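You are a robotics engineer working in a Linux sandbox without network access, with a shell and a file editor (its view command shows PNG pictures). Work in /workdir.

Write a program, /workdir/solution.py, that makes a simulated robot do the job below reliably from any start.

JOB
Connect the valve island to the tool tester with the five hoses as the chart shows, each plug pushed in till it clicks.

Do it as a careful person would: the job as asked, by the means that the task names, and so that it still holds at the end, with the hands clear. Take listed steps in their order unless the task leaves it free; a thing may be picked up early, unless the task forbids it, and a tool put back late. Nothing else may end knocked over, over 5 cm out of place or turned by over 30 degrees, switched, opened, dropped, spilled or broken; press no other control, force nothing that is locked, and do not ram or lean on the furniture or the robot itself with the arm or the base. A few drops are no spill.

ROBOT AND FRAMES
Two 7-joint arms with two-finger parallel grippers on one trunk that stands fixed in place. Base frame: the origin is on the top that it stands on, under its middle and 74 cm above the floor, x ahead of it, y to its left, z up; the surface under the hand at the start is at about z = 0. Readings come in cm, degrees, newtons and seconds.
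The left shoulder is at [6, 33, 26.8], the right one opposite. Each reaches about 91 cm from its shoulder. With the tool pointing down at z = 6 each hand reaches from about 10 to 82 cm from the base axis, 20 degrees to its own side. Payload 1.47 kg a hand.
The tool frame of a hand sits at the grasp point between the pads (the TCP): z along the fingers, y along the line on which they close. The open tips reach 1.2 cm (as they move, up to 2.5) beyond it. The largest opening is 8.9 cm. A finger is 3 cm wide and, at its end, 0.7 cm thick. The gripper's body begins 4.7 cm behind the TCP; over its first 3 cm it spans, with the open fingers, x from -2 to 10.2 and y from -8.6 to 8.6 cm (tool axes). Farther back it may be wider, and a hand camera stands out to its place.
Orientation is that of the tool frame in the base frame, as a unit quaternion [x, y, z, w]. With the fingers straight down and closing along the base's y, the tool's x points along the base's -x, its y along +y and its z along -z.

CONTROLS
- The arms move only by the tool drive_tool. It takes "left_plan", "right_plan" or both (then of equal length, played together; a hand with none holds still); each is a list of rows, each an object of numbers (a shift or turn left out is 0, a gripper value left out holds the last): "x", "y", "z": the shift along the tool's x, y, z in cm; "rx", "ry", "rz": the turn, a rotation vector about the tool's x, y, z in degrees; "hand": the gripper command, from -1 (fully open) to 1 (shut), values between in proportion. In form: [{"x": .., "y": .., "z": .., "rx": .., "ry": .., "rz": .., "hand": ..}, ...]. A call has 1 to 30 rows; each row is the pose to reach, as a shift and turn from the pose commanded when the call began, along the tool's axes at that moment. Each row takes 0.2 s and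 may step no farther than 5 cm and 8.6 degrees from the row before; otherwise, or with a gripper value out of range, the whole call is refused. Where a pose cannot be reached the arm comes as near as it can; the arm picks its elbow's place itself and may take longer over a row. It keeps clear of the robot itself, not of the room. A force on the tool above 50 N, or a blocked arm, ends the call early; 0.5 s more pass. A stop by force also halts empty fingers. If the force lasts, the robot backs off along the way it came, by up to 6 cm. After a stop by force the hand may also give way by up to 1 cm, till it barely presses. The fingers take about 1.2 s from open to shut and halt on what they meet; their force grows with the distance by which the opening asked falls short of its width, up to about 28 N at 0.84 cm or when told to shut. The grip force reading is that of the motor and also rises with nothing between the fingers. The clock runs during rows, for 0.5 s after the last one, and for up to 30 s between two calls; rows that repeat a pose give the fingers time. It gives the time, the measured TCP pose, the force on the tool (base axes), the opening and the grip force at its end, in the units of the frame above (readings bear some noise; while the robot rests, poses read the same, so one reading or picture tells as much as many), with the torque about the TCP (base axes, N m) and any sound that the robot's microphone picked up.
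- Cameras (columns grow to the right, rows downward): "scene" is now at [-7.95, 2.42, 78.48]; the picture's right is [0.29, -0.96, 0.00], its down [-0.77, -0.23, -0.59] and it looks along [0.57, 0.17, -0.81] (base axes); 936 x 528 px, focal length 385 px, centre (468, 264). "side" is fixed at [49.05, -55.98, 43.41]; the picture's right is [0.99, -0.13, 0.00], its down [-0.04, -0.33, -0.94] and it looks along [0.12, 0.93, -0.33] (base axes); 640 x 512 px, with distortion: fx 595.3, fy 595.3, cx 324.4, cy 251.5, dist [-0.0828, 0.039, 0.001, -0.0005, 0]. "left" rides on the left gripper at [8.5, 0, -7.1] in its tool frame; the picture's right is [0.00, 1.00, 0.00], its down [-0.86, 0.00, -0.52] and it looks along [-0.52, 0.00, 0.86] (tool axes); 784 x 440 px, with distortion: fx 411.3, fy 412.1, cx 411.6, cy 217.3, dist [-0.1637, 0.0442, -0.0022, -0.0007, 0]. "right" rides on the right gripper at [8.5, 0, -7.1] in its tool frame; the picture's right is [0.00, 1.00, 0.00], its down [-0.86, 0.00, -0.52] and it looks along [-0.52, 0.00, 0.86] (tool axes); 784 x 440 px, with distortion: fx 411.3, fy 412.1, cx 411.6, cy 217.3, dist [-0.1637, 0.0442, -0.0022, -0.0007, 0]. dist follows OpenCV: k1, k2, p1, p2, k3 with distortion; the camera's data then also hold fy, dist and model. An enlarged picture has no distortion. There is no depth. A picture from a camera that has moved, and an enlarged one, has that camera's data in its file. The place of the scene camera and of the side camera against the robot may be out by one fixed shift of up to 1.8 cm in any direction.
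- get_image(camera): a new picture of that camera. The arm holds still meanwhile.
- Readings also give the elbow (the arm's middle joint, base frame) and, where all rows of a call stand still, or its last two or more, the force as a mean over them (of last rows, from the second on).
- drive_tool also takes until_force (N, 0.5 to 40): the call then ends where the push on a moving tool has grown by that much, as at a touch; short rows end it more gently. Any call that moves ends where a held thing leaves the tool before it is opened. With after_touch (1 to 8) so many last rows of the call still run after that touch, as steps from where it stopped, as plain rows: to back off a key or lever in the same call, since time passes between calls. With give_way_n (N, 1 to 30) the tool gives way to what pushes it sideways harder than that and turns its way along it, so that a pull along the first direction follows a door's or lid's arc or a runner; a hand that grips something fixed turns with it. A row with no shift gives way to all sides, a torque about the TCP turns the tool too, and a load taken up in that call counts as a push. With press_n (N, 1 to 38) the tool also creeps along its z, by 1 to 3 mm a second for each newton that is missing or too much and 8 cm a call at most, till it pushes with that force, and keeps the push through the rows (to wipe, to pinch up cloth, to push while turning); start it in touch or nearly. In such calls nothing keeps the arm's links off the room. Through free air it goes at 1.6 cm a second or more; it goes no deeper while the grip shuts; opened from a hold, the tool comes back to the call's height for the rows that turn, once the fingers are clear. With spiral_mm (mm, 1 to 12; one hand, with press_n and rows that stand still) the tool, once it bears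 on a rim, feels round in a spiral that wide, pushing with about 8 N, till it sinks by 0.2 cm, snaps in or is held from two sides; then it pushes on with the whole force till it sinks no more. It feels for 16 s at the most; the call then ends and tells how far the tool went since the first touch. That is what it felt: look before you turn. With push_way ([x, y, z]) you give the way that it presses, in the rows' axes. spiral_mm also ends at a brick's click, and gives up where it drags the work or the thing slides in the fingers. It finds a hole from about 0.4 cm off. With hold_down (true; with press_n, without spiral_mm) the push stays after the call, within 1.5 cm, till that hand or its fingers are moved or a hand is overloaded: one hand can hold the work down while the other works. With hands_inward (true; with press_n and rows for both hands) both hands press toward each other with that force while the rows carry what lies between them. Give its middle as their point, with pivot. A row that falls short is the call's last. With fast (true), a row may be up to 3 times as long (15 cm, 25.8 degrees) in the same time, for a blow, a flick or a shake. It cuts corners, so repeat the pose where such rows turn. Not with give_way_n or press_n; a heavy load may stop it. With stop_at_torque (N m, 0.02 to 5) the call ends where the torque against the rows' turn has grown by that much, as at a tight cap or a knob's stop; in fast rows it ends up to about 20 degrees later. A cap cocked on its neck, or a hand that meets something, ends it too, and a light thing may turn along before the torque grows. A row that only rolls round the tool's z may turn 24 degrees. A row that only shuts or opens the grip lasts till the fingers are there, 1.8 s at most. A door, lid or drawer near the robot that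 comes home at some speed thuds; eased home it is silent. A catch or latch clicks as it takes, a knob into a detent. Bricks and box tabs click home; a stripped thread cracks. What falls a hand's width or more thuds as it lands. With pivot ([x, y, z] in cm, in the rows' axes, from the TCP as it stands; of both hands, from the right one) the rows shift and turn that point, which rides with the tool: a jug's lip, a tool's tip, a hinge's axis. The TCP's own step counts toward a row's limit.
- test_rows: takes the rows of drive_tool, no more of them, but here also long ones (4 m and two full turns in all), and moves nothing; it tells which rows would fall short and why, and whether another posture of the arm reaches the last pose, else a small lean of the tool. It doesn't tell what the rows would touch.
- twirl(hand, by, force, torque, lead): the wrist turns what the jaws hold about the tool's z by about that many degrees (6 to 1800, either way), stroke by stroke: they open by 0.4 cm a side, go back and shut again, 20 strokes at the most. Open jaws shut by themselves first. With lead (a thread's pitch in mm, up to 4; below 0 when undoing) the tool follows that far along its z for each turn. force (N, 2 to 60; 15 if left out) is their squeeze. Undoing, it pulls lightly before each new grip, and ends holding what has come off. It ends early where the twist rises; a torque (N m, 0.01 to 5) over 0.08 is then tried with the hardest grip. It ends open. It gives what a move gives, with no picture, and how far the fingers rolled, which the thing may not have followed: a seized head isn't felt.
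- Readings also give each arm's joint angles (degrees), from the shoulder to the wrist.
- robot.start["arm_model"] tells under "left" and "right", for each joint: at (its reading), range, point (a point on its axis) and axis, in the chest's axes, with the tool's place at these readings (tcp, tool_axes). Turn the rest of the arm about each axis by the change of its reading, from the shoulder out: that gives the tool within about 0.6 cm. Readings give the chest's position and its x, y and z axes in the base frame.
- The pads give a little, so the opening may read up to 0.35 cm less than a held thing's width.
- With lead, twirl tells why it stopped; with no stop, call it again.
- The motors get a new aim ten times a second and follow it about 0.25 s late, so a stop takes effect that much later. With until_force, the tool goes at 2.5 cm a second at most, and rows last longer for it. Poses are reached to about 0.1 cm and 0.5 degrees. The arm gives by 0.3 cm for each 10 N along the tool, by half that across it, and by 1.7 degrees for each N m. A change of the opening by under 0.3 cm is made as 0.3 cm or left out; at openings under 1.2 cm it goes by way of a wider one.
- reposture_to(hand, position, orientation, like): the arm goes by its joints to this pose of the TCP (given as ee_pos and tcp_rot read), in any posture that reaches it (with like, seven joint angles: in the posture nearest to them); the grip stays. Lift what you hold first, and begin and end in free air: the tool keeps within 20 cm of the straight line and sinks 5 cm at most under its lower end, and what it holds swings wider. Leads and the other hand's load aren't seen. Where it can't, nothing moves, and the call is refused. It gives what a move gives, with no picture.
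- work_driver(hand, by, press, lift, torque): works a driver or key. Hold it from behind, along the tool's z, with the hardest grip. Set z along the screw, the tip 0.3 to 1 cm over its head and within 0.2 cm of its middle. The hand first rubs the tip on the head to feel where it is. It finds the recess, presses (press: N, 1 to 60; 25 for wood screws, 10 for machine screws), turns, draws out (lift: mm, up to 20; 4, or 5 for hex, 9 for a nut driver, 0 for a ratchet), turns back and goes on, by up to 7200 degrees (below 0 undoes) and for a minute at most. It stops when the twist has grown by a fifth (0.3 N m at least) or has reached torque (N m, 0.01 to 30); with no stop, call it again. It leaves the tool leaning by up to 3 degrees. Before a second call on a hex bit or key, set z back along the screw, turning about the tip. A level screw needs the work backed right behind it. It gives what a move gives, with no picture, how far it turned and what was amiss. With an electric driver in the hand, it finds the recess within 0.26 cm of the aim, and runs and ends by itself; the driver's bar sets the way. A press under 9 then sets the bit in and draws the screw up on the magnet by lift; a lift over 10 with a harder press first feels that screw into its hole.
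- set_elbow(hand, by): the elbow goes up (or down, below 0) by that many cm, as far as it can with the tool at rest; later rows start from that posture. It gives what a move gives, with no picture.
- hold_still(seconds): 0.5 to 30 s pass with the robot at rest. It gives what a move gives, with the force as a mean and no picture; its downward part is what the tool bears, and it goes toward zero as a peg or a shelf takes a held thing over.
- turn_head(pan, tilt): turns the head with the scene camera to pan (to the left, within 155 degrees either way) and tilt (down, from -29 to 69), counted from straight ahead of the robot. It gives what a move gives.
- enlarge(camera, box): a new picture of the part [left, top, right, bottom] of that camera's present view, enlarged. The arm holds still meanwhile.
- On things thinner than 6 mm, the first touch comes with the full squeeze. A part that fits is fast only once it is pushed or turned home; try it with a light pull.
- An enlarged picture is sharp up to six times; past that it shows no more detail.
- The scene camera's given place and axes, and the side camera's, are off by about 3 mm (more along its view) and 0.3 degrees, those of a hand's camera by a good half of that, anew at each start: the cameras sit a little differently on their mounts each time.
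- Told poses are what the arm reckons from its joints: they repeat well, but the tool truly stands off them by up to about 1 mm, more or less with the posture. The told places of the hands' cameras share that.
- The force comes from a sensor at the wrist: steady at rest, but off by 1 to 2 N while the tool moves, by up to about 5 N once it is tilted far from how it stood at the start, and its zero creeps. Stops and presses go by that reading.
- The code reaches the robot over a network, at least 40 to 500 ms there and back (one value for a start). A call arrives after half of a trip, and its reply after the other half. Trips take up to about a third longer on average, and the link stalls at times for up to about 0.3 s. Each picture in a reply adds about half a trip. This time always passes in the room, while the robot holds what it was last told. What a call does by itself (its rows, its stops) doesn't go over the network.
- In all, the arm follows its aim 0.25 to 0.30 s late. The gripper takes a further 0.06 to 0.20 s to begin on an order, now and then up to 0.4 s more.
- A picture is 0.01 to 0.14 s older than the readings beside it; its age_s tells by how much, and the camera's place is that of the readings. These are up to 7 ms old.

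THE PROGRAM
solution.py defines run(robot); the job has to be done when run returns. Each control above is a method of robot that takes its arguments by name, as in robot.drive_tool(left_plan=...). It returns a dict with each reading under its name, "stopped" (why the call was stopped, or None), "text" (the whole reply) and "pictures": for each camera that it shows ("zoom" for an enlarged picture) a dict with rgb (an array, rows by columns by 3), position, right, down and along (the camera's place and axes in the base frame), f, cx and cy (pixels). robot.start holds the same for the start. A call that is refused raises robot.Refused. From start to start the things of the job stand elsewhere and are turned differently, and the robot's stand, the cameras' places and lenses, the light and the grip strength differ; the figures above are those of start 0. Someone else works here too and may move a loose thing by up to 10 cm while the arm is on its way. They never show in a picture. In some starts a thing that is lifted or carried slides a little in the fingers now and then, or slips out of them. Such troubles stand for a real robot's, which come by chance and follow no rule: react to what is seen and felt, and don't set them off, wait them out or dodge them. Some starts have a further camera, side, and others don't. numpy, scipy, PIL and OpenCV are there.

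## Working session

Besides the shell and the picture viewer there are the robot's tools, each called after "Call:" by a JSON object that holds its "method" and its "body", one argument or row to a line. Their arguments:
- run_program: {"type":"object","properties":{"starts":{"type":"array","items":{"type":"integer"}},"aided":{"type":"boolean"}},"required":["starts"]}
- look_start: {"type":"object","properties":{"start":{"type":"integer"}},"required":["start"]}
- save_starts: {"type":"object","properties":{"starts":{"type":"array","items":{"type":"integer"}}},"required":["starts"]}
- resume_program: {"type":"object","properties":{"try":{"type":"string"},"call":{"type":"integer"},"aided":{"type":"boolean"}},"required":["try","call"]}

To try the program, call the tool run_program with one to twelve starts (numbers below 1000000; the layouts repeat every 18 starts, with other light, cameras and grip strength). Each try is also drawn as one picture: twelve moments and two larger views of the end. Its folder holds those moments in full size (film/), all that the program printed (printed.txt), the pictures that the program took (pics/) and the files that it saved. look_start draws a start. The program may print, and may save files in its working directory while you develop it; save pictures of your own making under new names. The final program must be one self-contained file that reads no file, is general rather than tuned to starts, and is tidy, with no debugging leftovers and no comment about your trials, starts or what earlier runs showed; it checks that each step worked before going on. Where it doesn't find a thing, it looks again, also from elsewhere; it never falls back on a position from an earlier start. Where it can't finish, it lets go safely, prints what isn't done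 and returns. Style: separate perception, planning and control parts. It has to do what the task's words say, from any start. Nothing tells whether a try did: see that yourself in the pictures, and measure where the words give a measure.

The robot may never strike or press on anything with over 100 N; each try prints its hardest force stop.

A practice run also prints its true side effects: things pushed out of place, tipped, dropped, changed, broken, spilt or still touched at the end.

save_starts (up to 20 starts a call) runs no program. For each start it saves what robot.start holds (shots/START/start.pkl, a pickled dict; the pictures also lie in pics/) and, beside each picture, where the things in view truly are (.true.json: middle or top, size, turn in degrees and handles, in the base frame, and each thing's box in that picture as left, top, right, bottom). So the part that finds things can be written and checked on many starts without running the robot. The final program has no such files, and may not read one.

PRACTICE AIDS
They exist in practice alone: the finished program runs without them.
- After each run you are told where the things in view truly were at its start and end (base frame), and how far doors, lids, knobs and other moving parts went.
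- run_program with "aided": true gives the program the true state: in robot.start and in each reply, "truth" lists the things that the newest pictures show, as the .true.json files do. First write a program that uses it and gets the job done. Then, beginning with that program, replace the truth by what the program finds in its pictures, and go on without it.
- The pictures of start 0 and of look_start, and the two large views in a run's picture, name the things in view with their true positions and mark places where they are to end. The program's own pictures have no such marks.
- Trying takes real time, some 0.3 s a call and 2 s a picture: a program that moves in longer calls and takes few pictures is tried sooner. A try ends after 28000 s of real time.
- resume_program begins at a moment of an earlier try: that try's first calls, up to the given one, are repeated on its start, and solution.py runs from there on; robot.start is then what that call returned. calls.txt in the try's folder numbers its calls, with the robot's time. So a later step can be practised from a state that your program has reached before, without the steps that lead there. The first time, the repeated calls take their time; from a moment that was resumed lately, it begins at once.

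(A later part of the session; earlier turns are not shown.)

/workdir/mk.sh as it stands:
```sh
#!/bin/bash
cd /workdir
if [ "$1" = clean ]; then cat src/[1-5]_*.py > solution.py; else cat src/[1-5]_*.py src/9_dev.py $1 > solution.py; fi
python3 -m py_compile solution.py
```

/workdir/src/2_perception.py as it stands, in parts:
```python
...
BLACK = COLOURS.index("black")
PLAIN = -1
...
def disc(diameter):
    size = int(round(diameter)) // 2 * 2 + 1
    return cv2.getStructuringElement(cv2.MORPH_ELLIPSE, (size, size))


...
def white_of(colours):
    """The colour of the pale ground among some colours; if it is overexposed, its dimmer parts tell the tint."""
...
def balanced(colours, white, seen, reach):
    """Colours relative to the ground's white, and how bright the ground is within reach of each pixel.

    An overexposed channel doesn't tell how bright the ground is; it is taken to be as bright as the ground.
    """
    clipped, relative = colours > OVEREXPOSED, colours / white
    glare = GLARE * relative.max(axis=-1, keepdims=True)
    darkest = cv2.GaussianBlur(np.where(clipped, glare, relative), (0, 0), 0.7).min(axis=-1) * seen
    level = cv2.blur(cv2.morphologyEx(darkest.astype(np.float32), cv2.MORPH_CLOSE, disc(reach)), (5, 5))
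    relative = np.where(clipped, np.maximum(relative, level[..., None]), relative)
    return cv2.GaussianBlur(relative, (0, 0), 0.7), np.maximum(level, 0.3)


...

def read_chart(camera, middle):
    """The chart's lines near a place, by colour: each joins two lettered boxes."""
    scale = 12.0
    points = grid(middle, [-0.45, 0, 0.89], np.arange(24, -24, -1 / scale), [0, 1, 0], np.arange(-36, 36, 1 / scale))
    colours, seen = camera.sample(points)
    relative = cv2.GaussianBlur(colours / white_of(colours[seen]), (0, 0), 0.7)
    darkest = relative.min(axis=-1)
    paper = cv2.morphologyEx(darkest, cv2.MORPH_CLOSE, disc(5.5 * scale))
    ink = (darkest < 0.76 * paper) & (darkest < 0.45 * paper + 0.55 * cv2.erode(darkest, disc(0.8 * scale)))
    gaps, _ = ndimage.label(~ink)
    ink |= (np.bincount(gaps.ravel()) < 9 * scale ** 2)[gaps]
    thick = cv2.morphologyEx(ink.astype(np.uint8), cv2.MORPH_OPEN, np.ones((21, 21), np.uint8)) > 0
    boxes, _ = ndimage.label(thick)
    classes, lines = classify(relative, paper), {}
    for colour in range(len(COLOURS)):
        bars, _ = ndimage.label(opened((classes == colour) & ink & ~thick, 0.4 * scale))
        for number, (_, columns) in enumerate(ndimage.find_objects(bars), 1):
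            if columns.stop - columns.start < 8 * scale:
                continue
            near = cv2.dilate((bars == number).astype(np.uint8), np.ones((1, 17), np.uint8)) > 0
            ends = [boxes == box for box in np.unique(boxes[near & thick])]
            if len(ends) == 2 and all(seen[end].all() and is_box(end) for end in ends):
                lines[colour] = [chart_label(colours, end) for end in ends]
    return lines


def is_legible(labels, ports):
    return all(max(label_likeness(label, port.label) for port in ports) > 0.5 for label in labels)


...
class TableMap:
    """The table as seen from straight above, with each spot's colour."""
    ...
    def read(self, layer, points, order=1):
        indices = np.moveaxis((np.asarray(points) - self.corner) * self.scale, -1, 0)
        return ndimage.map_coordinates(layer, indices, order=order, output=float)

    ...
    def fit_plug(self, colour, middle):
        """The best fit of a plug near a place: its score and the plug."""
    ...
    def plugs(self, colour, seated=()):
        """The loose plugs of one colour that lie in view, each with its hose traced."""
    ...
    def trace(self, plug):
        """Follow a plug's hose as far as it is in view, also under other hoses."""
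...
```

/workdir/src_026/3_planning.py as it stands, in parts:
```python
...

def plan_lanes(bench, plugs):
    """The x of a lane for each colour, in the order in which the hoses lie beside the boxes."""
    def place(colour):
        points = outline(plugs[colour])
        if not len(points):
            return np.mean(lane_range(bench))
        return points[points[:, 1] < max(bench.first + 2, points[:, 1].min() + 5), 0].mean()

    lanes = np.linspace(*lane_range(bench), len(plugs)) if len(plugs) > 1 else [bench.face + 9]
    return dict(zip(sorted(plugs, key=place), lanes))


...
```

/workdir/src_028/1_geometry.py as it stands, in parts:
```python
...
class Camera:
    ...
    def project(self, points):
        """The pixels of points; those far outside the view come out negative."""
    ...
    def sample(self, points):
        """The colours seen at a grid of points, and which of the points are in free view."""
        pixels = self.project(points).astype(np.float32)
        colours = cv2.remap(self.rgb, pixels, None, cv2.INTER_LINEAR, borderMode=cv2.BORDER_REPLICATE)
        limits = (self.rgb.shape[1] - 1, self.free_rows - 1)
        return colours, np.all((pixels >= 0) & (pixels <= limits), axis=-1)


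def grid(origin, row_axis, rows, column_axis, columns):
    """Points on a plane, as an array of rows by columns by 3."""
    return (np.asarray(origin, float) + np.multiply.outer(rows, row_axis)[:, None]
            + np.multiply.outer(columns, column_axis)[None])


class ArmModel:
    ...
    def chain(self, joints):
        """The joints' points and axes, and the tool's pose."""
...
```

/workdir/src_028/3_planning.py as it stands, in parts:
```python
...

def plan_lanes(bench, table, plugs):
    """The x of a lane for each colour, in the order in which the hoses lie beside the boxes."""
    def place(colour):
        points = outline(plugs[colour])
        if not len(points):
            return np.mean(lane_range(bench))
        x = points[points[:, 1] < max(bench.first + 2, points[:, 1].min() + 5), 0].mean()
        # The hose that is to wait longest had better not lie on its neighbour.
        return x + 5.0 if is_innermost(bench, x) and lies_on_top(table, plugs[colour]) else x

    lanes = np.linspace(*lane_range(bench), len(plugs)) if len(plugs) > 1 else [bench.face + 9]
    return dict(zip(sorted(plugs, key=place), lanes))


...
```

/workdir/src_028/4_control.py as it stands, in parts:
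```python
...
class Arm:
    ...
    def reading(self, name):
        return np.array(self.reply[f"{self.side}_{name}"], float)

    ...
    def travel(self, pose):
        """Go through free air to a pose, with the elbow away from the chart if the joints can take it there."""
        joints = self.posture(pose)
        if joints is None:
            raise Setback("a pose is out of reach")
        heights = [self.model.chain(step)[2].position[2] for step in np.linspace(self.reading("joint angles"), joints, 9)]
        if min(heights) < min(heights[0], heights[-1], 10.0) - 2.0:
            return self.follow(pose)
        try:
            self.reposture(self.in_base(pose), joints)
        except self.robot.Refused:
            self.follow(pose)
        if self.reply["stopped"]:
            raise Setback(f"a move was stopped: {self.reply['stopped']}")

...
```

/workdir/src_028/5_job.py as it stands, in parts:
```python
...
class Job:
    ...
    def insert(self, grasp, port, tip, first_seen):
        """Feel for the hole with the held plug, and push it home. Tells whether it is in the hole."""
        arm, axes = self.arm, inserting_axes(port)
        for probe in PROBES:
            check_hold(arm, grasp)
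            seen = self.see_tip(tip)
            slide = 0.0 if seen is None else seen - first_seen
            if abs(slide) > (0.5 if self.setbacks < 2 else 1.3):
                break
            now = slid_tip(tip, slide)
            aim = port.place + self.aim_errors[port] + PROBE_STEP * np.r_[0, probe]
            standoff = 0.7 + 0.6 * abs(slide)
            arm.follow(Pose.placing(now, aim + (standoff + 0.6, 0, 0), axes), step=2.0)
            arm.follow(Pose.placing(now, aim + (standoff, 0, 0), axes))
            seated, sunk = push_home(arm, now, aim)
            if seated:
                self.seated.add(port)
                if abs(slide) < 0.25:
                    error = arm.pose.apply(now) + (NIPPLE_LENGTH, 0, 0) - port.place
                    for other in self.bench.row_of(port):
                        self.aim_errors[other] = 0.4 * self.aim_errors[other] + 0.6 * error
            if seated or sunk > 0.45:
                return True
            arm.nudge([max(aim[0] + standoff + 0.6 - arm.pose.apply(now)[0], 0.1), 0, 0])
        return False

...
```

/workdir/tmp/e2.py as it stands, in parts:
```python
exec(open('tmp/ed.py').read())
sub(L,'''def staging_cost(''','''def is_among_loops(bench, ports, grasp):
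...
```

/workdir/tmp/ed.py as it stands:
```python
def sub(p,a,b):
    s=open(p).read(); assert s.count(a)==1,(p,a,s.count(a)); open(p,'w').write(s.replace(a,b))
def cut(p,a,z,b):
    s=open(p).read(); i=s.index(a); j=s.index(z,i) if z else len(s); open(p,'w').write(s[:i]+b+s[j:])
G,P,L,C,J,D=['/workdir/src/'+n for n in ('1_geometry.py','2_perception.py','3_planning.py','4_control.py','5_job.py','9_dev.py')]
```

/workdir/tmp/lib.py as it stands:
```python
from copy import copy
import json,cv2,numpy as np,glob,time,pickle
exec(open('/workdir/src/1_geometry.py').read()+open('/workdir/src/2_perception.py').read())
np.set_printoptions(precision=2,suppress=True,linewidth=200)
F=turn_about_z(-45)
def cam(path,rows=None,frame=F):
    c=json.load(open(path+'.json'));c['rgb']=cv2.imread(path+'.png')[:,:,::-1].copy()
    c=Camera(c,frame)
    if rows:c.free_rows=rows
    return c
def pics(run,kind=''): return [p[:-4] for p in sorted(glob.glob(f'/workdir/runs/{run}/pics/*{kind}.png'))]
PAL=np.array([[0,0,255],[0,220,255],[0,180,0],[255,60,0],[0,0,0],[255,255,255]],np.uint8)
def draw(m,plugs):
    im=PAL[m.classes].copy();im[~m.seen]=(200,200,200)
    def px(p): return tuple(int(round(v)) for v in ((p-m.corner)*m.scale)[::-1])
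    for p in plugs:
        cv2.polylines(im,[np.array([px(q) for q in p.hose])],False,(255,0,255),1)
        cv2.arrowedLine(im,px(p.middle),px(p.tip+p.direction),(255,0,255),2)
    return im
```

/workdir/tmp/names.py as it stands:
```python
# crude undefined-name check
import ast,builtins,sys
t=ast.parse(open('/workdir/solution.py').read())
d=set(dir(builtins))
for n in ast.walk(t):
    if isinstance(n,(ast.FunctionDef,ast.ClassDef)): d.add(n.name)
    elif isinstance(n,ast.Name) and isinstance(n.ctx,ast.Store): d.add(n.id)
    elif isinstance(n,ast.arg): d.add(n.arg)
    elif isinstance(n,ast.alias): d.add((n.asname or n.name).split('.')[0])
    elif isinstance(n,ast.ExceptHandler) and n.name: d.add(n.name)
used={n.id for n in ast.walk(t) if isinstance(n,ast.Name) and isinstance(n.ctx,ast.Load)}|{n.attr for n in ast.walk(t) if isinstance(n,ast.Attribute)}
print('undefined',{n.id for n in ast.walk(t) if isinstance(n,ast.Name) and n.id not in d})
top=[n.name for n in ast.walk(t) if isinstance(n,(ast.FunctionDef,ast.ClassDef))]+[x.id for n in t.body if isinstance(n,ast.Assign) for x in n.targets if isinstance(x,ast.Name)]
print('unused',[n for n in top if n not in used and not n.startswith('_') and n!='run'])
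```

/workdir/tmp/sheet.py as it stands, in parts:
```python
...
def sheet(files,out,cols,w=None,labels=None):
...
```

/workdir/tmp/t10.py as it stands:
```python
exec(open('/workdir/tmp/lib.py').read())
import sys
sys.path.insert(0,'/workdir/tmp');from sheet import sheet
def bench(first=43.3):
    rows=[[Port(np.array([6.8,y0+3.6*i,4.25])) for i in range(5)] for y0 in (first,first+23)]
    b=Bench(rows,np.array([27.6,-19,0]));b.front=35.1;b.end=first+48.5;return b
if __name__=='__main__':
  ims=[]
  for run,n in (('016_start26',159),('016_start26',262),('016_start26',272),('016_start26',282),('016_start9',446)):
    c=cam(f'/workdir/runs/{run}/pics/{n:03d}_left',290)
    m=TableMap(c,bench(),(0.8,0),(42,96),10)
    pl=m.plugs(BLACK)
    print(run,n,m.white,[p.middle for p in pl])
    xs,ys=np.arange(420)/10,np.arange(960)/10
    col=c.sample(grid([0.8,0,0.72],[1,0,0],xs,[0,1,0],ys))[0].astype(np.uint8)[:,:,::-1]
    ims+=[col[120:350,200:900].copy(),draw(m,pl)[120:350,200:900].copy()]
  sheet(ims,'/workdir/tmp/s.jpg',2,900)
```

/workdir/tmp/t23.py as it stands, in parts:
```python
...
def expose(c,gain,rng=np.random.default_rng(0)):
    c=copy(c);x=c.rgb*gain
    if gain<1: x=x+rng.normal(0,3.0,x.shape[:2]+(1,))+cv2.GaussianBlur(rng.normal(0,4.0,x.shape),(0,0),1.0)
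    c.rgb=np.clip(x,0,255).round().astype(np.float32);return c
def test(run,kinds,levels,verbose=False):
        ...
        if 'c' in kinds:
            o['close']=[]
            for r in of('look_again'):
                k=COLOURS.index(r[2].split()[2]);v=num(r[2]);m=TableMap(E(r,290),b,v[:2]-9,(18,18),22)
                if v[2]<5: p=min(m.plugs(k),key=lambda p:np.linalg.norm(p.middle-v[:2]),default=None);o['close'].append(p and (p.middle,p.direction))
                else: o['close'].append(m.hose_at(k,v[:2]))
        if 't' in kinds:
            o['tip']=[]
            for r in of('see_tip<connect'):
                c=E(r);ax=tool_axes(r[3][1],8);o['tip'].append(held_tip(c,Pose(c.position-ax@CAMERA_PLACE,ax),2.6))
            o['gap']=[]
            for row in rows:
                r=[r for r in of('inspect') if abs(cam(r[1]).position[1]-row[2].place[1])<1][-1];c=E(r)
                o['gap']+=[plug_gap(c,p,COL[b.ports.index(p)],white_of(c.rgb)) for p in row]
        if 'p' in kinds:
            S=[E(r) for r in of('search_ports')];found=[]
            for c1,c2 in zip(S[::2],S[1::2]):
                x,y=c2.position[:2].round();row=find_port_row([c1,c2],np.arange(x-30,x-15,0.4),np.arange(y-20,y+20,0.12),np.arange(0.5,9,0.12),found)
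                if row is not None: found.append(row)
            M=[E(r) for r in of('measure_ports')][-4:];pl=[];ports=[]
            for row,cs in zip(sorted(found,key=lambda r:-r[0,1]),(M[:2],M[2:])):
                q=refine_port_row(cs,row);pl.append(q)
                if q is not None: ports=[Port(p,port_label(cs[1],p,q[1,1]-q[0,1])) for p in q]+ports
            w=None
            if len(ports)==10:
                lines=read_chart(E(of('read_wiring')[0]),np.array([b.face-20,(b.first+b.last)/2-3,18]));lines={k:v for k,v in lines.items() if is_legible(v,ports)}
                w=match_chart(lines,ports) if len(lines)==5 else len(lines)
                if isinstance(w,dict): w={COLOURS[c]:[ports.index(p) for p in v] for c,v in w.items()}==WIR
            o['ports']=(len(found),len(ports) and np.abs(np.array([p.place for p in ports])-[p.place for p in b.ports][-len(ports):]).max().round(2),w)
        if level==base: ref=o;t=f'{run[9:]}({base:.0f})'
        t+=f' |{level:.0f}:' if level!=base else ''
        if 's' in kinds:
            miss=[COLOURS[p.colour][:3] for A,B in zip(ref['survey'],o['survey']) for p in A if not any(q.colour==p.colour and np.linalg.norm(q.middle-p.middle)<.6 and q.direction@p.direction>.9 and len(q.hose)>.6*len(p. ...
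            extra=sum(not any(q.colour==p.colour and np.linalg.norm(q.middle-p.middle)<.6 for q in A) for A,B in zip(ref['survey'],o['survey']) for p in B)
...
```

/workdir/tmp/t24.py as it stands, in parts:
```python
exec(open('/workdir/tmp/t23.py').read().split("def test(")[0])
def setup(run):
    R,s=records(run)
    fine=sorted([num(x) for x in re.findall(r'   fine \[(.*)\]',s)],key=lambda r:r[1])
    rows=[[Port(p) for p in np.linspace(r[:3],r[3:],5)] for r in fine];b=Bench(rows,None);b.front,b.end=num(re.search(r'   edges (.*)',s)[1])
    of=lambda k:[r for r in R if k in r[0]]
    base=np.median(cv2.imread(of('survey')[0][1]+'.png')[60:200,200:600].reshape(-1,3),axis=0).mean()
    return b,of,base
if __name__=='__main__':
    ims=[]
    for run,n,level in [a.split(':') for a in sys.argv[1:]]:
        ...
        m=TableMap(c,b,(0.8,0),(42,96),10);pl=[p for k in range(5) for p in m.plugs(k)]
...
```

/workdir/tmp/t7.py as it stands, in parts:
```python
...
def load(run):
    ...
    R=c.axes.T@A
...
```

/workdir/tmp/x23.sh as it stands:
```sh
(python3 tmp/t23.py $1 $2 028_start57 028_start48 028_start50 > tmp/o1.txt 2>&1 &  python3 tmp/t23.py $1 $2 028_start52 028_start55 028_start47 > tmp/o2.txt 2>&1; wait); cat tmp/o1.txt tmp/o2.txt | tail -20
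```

View /workdir/tmp/s.jpg

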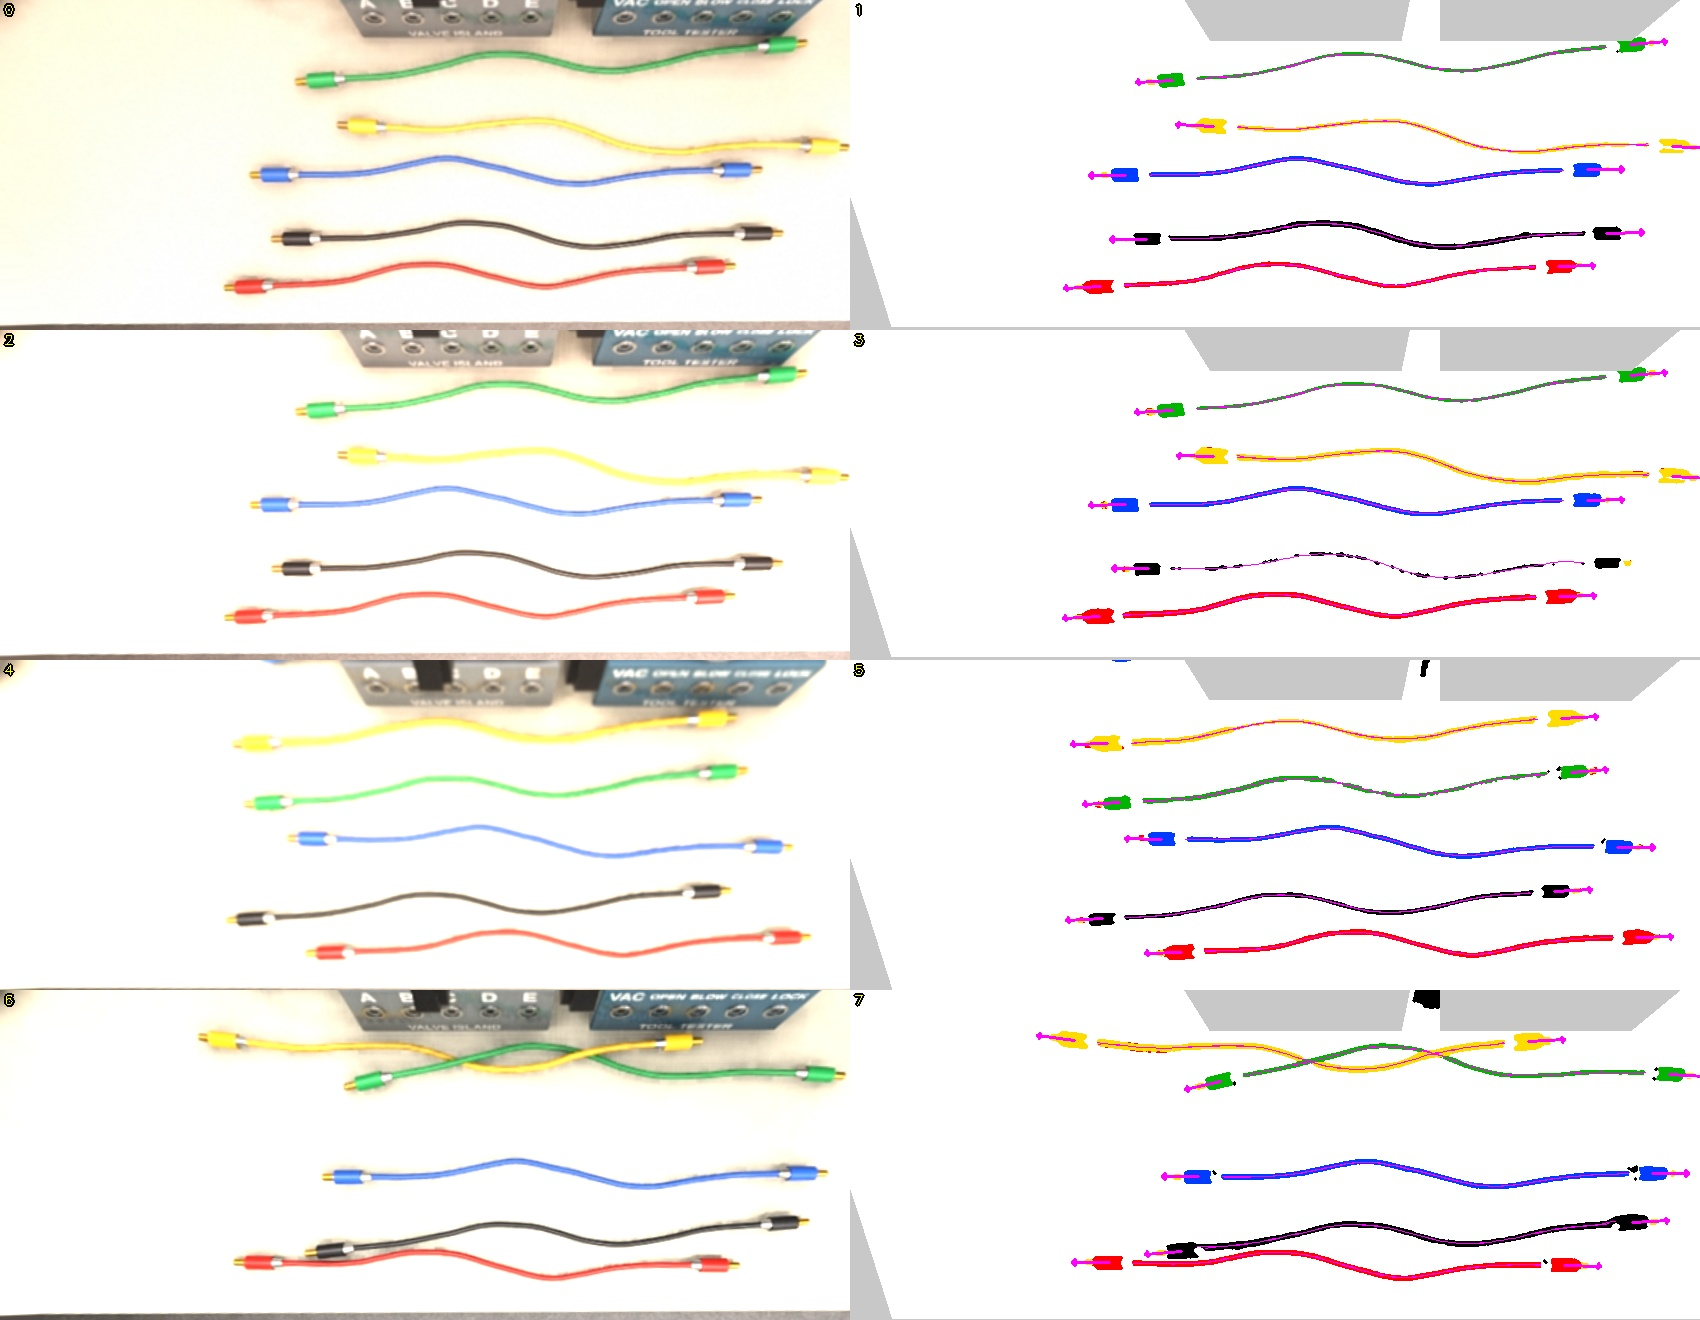

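```bash
cd /workdir && cat > tmp/e1.py <<'EOF'
exec(open('tmp/ed.py').read())
sub(P,'np.maximum(relative, level[..., None])','np.maximum(relative, 0.9 * level[..., None])')
sub(P,'''    relative = cv2.GaussianBlur(colours / white_of(colours[seen]), (0, 0), 0.7)
    darkest = relative.min(axis=-1)
    paper = cv2.morphologyEx(darkest, cv2.MORPH_CLOSE, disc(5.5 * scale))
''','''    relative, paper = balanced(colours, white_of(colours[seen]), True, 5.5 * scale)
    darkest = relative.min(axis=-1)
''')
EOF
python3 tmp/e1.py; cat > tmp/t26.py <<'EOF'
exec(open('/workdir/tmp/t24.py').read().split("if __name__")[0])
import inspect
src=open('/workdir/src/2_perception.py').read();src=src[src.index('def read_chart'):src.index('def is_legible')].replace('return lines','return lines,colours,ink,thick,classes').replace('read_chart','dbg')
exec(src)
ims=[]
for run,level in [a.split(':') for a in sys.argv[1:]]:
    b,of,base=setup(run);c=expose(cam(of('read_wiring')[0][1]),float(level)/base if float(level) else 1)
    lines,colours,ink,thick,classes=dbg(c,np.array([b.face-20,(b.first+b.last)/2-3,18]))
    print(run,level,list(lines))
    im=PAL[classes].copy();im[~ink]=255;im[ink&(classes==PLAIN)]=(200,200,200);im[thick]=(150,100,150)
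    ims+=[colours.astype(np.uint8)[150:480,100:780,::-1].copy(),im[150:480,100:780].copy()]
sheet(ims,'/workdir/tmp/s.jpg',2,760)
EOF
python3 tmp/t26.py 028_start47:0 028_start47:300 028_start50:335 028_start55:335
```

```text
028_start47 0 [0, 1, 2, 3, 4]
028_start47 300 [0, 1, 2, 3, 4]
028_start50 335 [0, 1, 2, 3, 4]
028_start55 335 [0, 1, 2, 3, 4]
```

```bash
cd /workdir && grep -m3 "enlarge" runs/028_start57/log.txt; grep "enlarge" runs/028_start57/log.txt | awk '{print $3}' | sort | uniq -c; sed -i "s/of('see_tip<connect')/of('zoom<see_tip<g<connect')/" tmp/t23.py
```

```text
16 enlarge zoom<measure_ports<learn_bench<advance
18 enlarge zoom<measure_ports<learn_bench<advance
20 enlarge zoom<measure_ports<learn_bench<advance
      2 zoom<inspect<g<settle
      4 zoom<measure_ports<learn_bench<advance
     10 zoom<see_tip<g<connect
     10 zoom<see_tip<g<insert
```

```bash
cd /workdir && time bash tmp/x23.sh sctp 105,290,335
```

```text
57(174) S69 C23/23 T10 G10 P2,0.25,True |105: S-1gre3bla+1 C-0 T-0 G-0 P2,0.25,True |290: S-+0 C-0 T-0 G-0 P2,0.26,True |335: S-1gre5bla+0 C-0 T-0 G-0 P2,0.26,True
48(160) S64 C24/24 T10 G10 P2,0.19,True |105: S-1bla+0 C-0 T-0 G-0 P2,0.19,True |290: S-1gre+0 C-0 T-0 G-0 P2,0.19,True |335: S-4bla1gre+0 C-0 T-0 G-0 P2,0.19,True
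50(204) S48 C17/17 T10 G10 P2,0.16,True |105: S-2bla+3 C-0 T-0 G-0 P2,0.16,True |290: S-+1 C-0 T-0 G-0 P2,0.16,True |335: S-3bla+2 C-0 T-0 G-0 P2,0.16,True
52(202) S50 C16/16 T10 G10 P2,0.15,True |105: S-3bla+1 C-0 T-0 G-0 P2,0.16,True |290: S-+1 C-0 T-0 G-0 P2,0.14,True |335: S-1bla+0 C-0 T-0 G-0 P2,0.14,True
55(202) S56 C19/19 T10 G10 P2,0.33,True |105: S-6bla+0 C-0 T-0 G-0 P2,0.36,True |290: S-1bla+0 C-0 T-0 G-0 P2,0.33,True |335: S-6bla+0 C-0 T-0 G-0 P2,0.34,True
47(250) S64 C22/22 T10 G10 P2,0.53,True |105: S-2gre12bla+3 C-2 T-0 G-0 P2,0.53,True |290: S-2bla1yel+1 C-0 T-0 G-0 P2,0.53,True |335: S-5yel8bla+0 C-0 T-0 G-0 P2,0.52,True
real	2m38.509s
user	4m58.912s
sys	0m2.914s
```

```bash
cd /workdir && cat > tmp/t27.py <<'EOF'
exec(open('/workdir/tmp/t24.py').read().split("if __name__")[0])
ims=[]
for run,level in [a.split(':') for a in sys.argv[1:]]:
    b,of,base=setup(run);out=[]
    for r in of('survey')[::2]:
        m0=TableMap(cam(r[1],290),b,(0.8,0),(42,96),10);A=[p for p in m0.plugs(BLACK) if p.middle[0]>9.5 or abs(p.direction[1])>.5]
        c=expose(cam(r[1],290),float(level)/base);m=TableMap(c,b,(0.8,0),(42,96),10);B=m.plugs(BLACK)
        for p in A:
            if not any(np.linalg.norm(q.middle-p.middle)<.6 and q.direction@p.direction>.9 and len(q.hose)>.6*len(p.hose) for q in B):
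                s,q=m.fit_plug(BLACK,p.middle);m.trace(q);out.append(f'{m0.fit_plug(BLACK,p.middle)[0]:.2f}>{s:.2f} d{q.direction@p.direction:.1f} {len(p.hose)}>{len(q.hose)}')
                if len(out)<4:
                    i,j=((p.middle-m.corner)*10).astype(int);sl=np.s_[max(i-50,0):i+50,max(j-100,0):max(j-100,0)+200]
                    col=c.sample(grid([0.8,0,0.72],[1,0,0],np.arange(420)/10,[0,1,0],np.arange(960)/10))[0].astype(np.uint8)[:,:,::-1]
                    ims+=[col[sl].copy(),draw(m,B)[sl].copy()]
    print(run,level,out)
sheet(ims,'/workdir/tmp/s.jpg',6,280)
EOF
python3 tmp/t27.py 028_start55:105 028_start47:105 028_start57:105 028_start55:335 028_start47:290
```

```text
028_start55 105 ['0.80>0.71 d0.8 1>1', '0.83>0.77 d1.0 1>1', '0.81>0.70 d-1.0 1>1', '0.82>0.76 d-0.9 1>1', '0.78>0.59 d-1.0 1>1']
028_start47 105 ['0.98>0.39 d1.0 105>1', '0.85>0.44 d1.0 105>1', '0.98>0.45 d1.0 105>1', '0.97>0.53 d1.0 105>1', '1.12>0.43 d1.0 104>1', '0.93>0.34 d1.0 105>1', '0.82>0.26 d1.0 94>1', '0.95>0.24 d1.0 79>1', '0.92>0.56 d1.0 95>1', '0.87>0.47 d1.0 95>1', '1.00>0.47 d1.0 79>1', '0.99>0.52 d1.0 79>1']
028_start57 105 ['0.80>0.73 d1.0 1>1', '0.78>0.78 d0.7 1>1']
028_start55 335 ['0.80>0.48 d-1.0 1>1', '0.80>0.75 d1.0 1>1', '0.83>0.72 d1.0 1>1', '0.81>0.73 d0.8 1>1', '0.82>0.81 d-0.9 1>1', '0.78>0.10 d-0.2 1>1']
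028_start47 290 ['1.12>0.77 d1.0 104>32', '0.93>0.86 d1.0 105>65']
```

View /workdir/tmp/s.jpg

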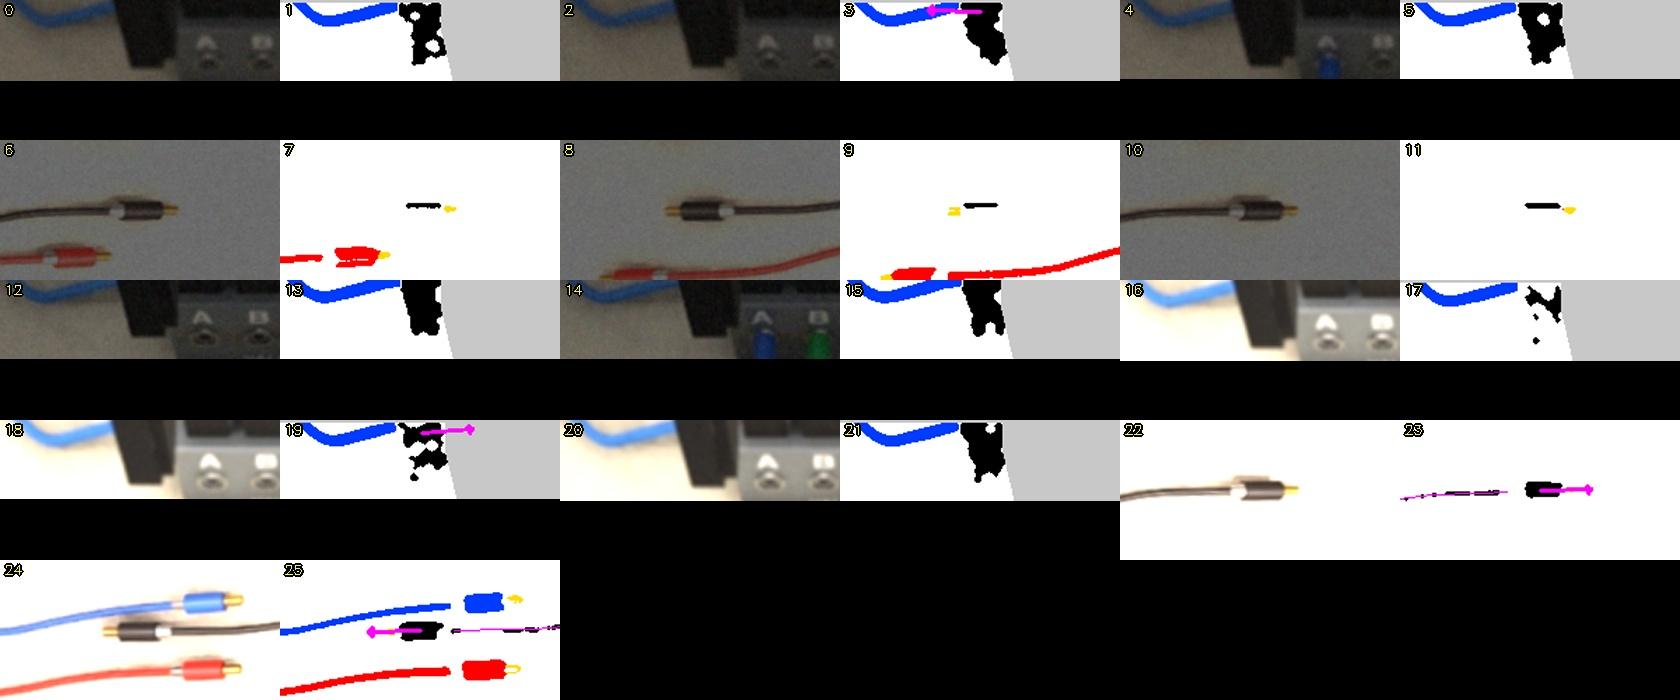

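```bash
cd /workdir && python3 - <<'EOF'
import json,numpy as np
exec(open('tmp/lib.py').read())
for s in (0,1,2,7):
    T=json.load(open(f'shots/{s}/pics/000_scene.true.json'))
    T=T if isinstance(T,list) else T.get('things',T)
    for t in T:
        n=t.get('name','')
        if any(k in n for k in('island','tester','valve','suppl')): print(s,n,{k:(np.round(np.array(v)@F,1).tolist() if k in('middle','top') else v) for k,v in t.items() if k not in('box','name','corners','handles')})
EOF
for r in runs/02[68]*; do echo -n "$r "; grep "plugs" $r/log.txt | grep -oE "\(\[[0-6]\.[0-9]+, [0-9.]+\], -?[0-9]+, [0-9]+" | awk -F'[][, ]+' '{printf "(%.0f,%.0f)n%d\n",$2,$3,$5}' | sort | uniq -c | awk '{printf "%sx%s ",$1,$2}'; echo; done
```

```text
runs/026_start36 
runs/026_start37 
runs/026_start39 
runs/026_start40 
runs/026_start41 
runs/026_start42 
runs/026_start44 
runs/026_start45 
runs/028_start47 
runs/028_start48 
runs/028_start49 
runs/028_start50 
runs/028_start52 1x(6,42)n103 
runs/028_start55 
runs/028_start56 
runs/028_start57 
```

```bash
cd /workdir && python3 - <<'EOF'
import json,numpy as np
T=json.load(open('shots/0/pics/000_scene.true.json'))
print(type(T), list(T)[:20] if isinstance(T,dict) else [t.get('name') for t in T])
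print(json.dumps(T)[:1500])
EOF
```

```text
<class 'dict'> ['time_s', 'things']
{"time_s": 0.0, "things": [{"name": "blue hose", "centre": [48.4, 36.0, 0.4], "corners": [[33.9, 21.3, 0.7], [63.3, 50.3, 0.7], [63.3, 50.3, 0.7], [33.9, 21.3, 0.7]], "top_z": 0.7, "box": [379, 194, 443, 304]}, {"name": "blue hose plug", "centre": [32.3, 19.8, 0.7], "size": [1.4, 1.4, 4.9], "yaw": 134.0, "tilt": 90, "foot_top_z": [0.0, 1.4], "box": [441, 303, 452, 322]}, {"name": "blue hose plug", "centre": [65.0, 51.7, 0.7], "size": [1.4, 1.4, 4.9], "yaw": 130.0, "tilt": 90, "foot_top_z": [0.0, 1.5], "box": [374, 183, 382, 195]}, {"name": "green hose", "centre": [46.1, 23.0, 0.4], "corners": [[35.0, 5.7, 0.7], [35.0, 5.7, 0.7], [58.9, 39.2, 0.7], [58.9, 39.2, 0.7]], "top_z": 0.7, "box": [410, 213, 510, 318]}, {"name": "green hose plug", "centre": [33.9, 3.7, 0.7], "size": [1.4, 1.4, 4.9], "yaw": 148.0, "tilt": 90, "foot_top_z": [0.0, 1.4], "box": [508, 316, 526, 333]}, {"name": "green hose plug", "centre": [60.5, 40.8, 0.7], "size": [1.4, 1.4, 4.9], "yaw": 135.0, "tilt": 90, "foot_top_z": [0.0, 1.5], "box": [403, 202, 412, 214]}, {"name": "red hose", "centre": [64.4, 19.7, 0.4], "corners": [[49.4, 5.6, 0.7], [79.6, 33.6, 0.7], [79.6, 33.6, 0.7], [49.4, 5.6, 0.7]], "top_z": 0.7, "box": [452, 169, 523, 268]}, {"name": "red hose plug", "centre": [47.7, 4.1, 0.7], "size": [1.4, 1.4, 4.9], "yaw": 133.0, "tilt": 90, "foot_top_z": [0.0, 1.4], "box": [522, 267, 534, 283]}, {"name": "red hose plug", "centre": [81.3, 35.1, 0.7], "size": [1.4, 1.4, 4.9], "yaw": 133.0, "tilt": 90, "foot
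```

```bash
cd /workdir && python3 - <<'EOF'
import json,numpy as np
exec(open('tmp/lib.py').read())
T=json.load(open('shots/0/pics/000_scene.true.json'))['things']
for t in T:
    if 'hose' not in t['name']: print(t['name'],np.round(np.array(t['centre'])@F,1),{k:v for k,v in t.items() if k in('size','yaw','top_z','foot_top_z')})
EOF
cat > tmp/t28.py <<'EOF'
exec(open('/workdir/tmp/t24.py').read().split("if __name__")[0])
b,of,base=setup('028_start55');print(b.first,b.last,b.face)
ims=[]
for r in (of('survey')[0],of('survey')[-1],of('search_ports')[0],of('read_wiring')[0]):
    c=cam(r[1]);im=cv2.imread(r[1]+'.png');im=cv2.resize(im,None,fx=3,fy=3,interpolation=cv2.INTER_CUBIC)
    P=[]
    for lo,hi in b.blocks:
        lo=lo.copy();lo[2]=0
        V=np.array([[x,y,z] for x in(lo[0],hi[0]) for y in(lo[1],hi[1]) for z in(lo[2],hi[2])]);px=(c.project(V)*3+1).astype(int);P+=list(px)
        for i in range(8):
            for j in range(i):
                if bin(i^j).count('1')==1: cv2.line(im,tuple(px[i].tolist()),tuple(px[j].tolist()),(255,0,255),1)
    x,y=(c.project(np.array([b.face-2,b.first+6,5]))*3).astype(int);x=max(x-420,0);y=max(y-260,0)
    ims.append(im[y:y+520,x:x+840].copy())
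sheet(ims,'/workdir/tmp/s.jpg',2,840)
EOF
python3 tmp/t28.py
```

```text
air line chart [-16.8  60.1  16.8] {'size': [42.0, 13.0, 33.6], 'yaw': 62.0, 'foot_top_z': [0.0, 33.6]}
43.41 80.74 6.93
```

View /workdir/tmp/s.jpg

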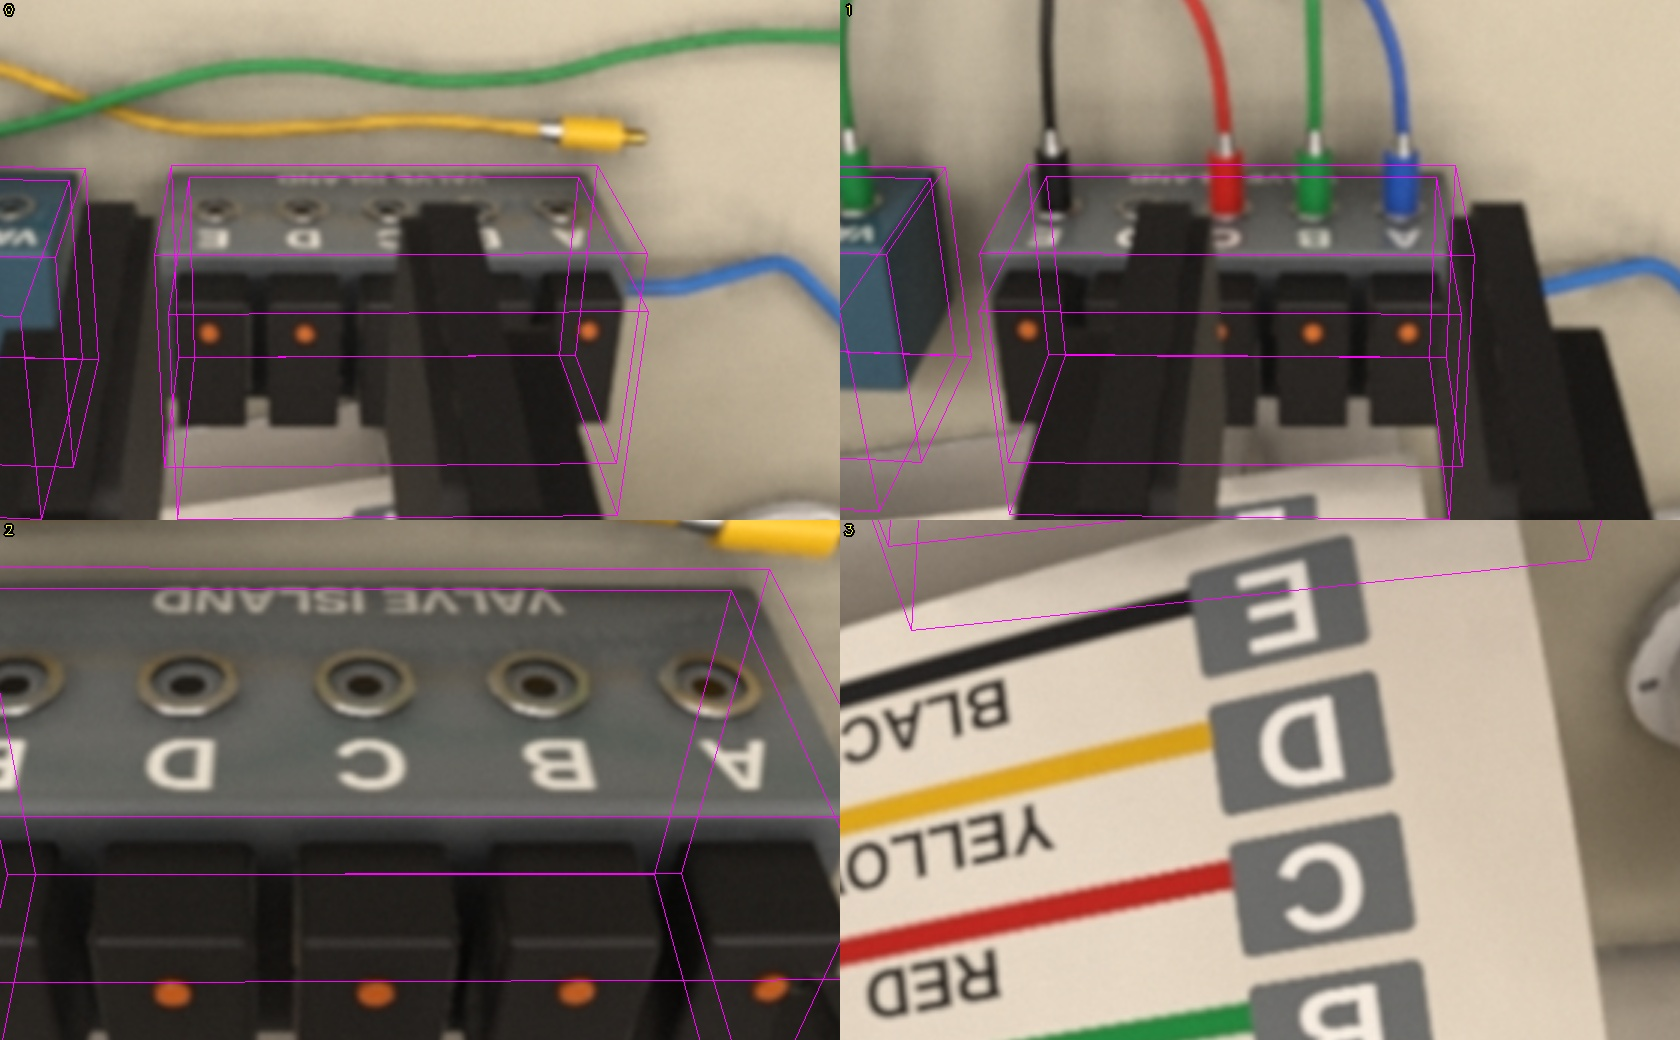

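```bash
cd /workdir && cat > tmp/e1.py <<'EOF'
exec(open('tmp/ed.py').read())
sub(L,'def plan_lanes(bench, table, plugs):','def plan_lanes(bench, plugs):')
cut(L,'        x = points[points[:, 1] < max(bench.first + 2','\n    lanes = np.linspace','''        return points[points[:, 1] < max(bench.first + 2, points[:, 1].min() + 5), 0].mean()
''')
sub(J,'plan_lanes(bench, table, plugs)','plan_lanes(bench, plugs)')
sub(C,'''        heights = [self.model.chain(step)[2].position[2] for step in np.linspace(self.reading("joint angles"), joints, 9)]
''','''        sweep = np.linspace(self.reading("joint angles"), joints, 9)
        heights = [self.model.chain(angles)[2].position[2] for angles in sweep]
''')
EOF
python3 tmp/e1.py; grep -h "pushed False" runs/02[3-8]*/log.txt | awk '{print $3, $4,$5,$6,$7}' | sort -n | uniq | tail -40 | tr '\n' ';'
```

```text
-0.00 [-0.26 0.01 0.01] ;-0.00 [-0.34 0.1 0.02] ;-0.00 [-0.38 0.12 0.11] ;-0.00 [-0.4 -0.02 -0.01] ;-0.00 [-0.41 0.02 0.03] ;0.00 [ 0.05 -0.04 0.03];0.00 [ 0.21 0.12 -0.02];0.00 [ 0.23 -0.02 0.15];0.00 [ 0.34 -0.01 0.09];0.00 [-0.02 0.03 -0.05] ;0.00 [-0.03 0.03 0.07] ;0.00 [-0.06 -0.01 0.04] ;0.00 [-0.28 0.01 0.08] ;0.00 [-0.31 -0.01 -0. ];0.00 [-0.38 -0.08 0.06] ;0.00 [0.33 0.07 0.03] ;0.01 [ 0.23 0. -0.02];0.01 [-0.03 0. 0.02] ;0.01 [-0.04 0.03 0.11] ;0.01 [-0.05 0.08 -0.02] ;0.01 [-0.07 0.07 0.01] ;0.01 [0.29 0.09 0. ];0.01 [0.33 0.02 0.02] ;0.01 [0.33 0.06 0.16] ;0.01 [0.33 0.1 0.13] ;0.02 [ 0.27 -0.03 0.02];0.02 [-0.06 -0.01 -0. ];0.02 [-0.07 0.04 -0.04] ;0.02 [0.12 0.04 0.08] ;0.03 [ 0.07 -0.07 0.08];0.03 [-0.07 -0.02 -0.02] ;0.03 [0.32 0.05 0.01] ;0.05 [0.33 0.06 0.06] ;0.37 [-0.66 -0.01 -0.11] ;0.37 [-0.67 0.03 0.04] ;0.52 [-0.64 -0. -0.08] ;0.56 [-1.9 0.11 -0.06] ;0.59 [-0.65 0.02 -0.27] ;0.79 [-1.47 -0.03 0.04] ;0.83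 [-1.37 0.03 -0.12] ;
```

```bash
cd /workdir && cat > tmp/e1.py <<'EOF'
exec(open('tmp/ed.py').read())
sub(J,'if seated or sunk > 0.45:','if seated or sunk > 0.3:')
EOF
python3 tmp/e1.py; ./mk.sh && python3 tmp/names.py; awk 'length>120{print FILENAME":"FNR": "length}' src/[1-5]*.py; rm -rf src_029; cp -r src src_029
```

```text
undefined set()
unused []
```

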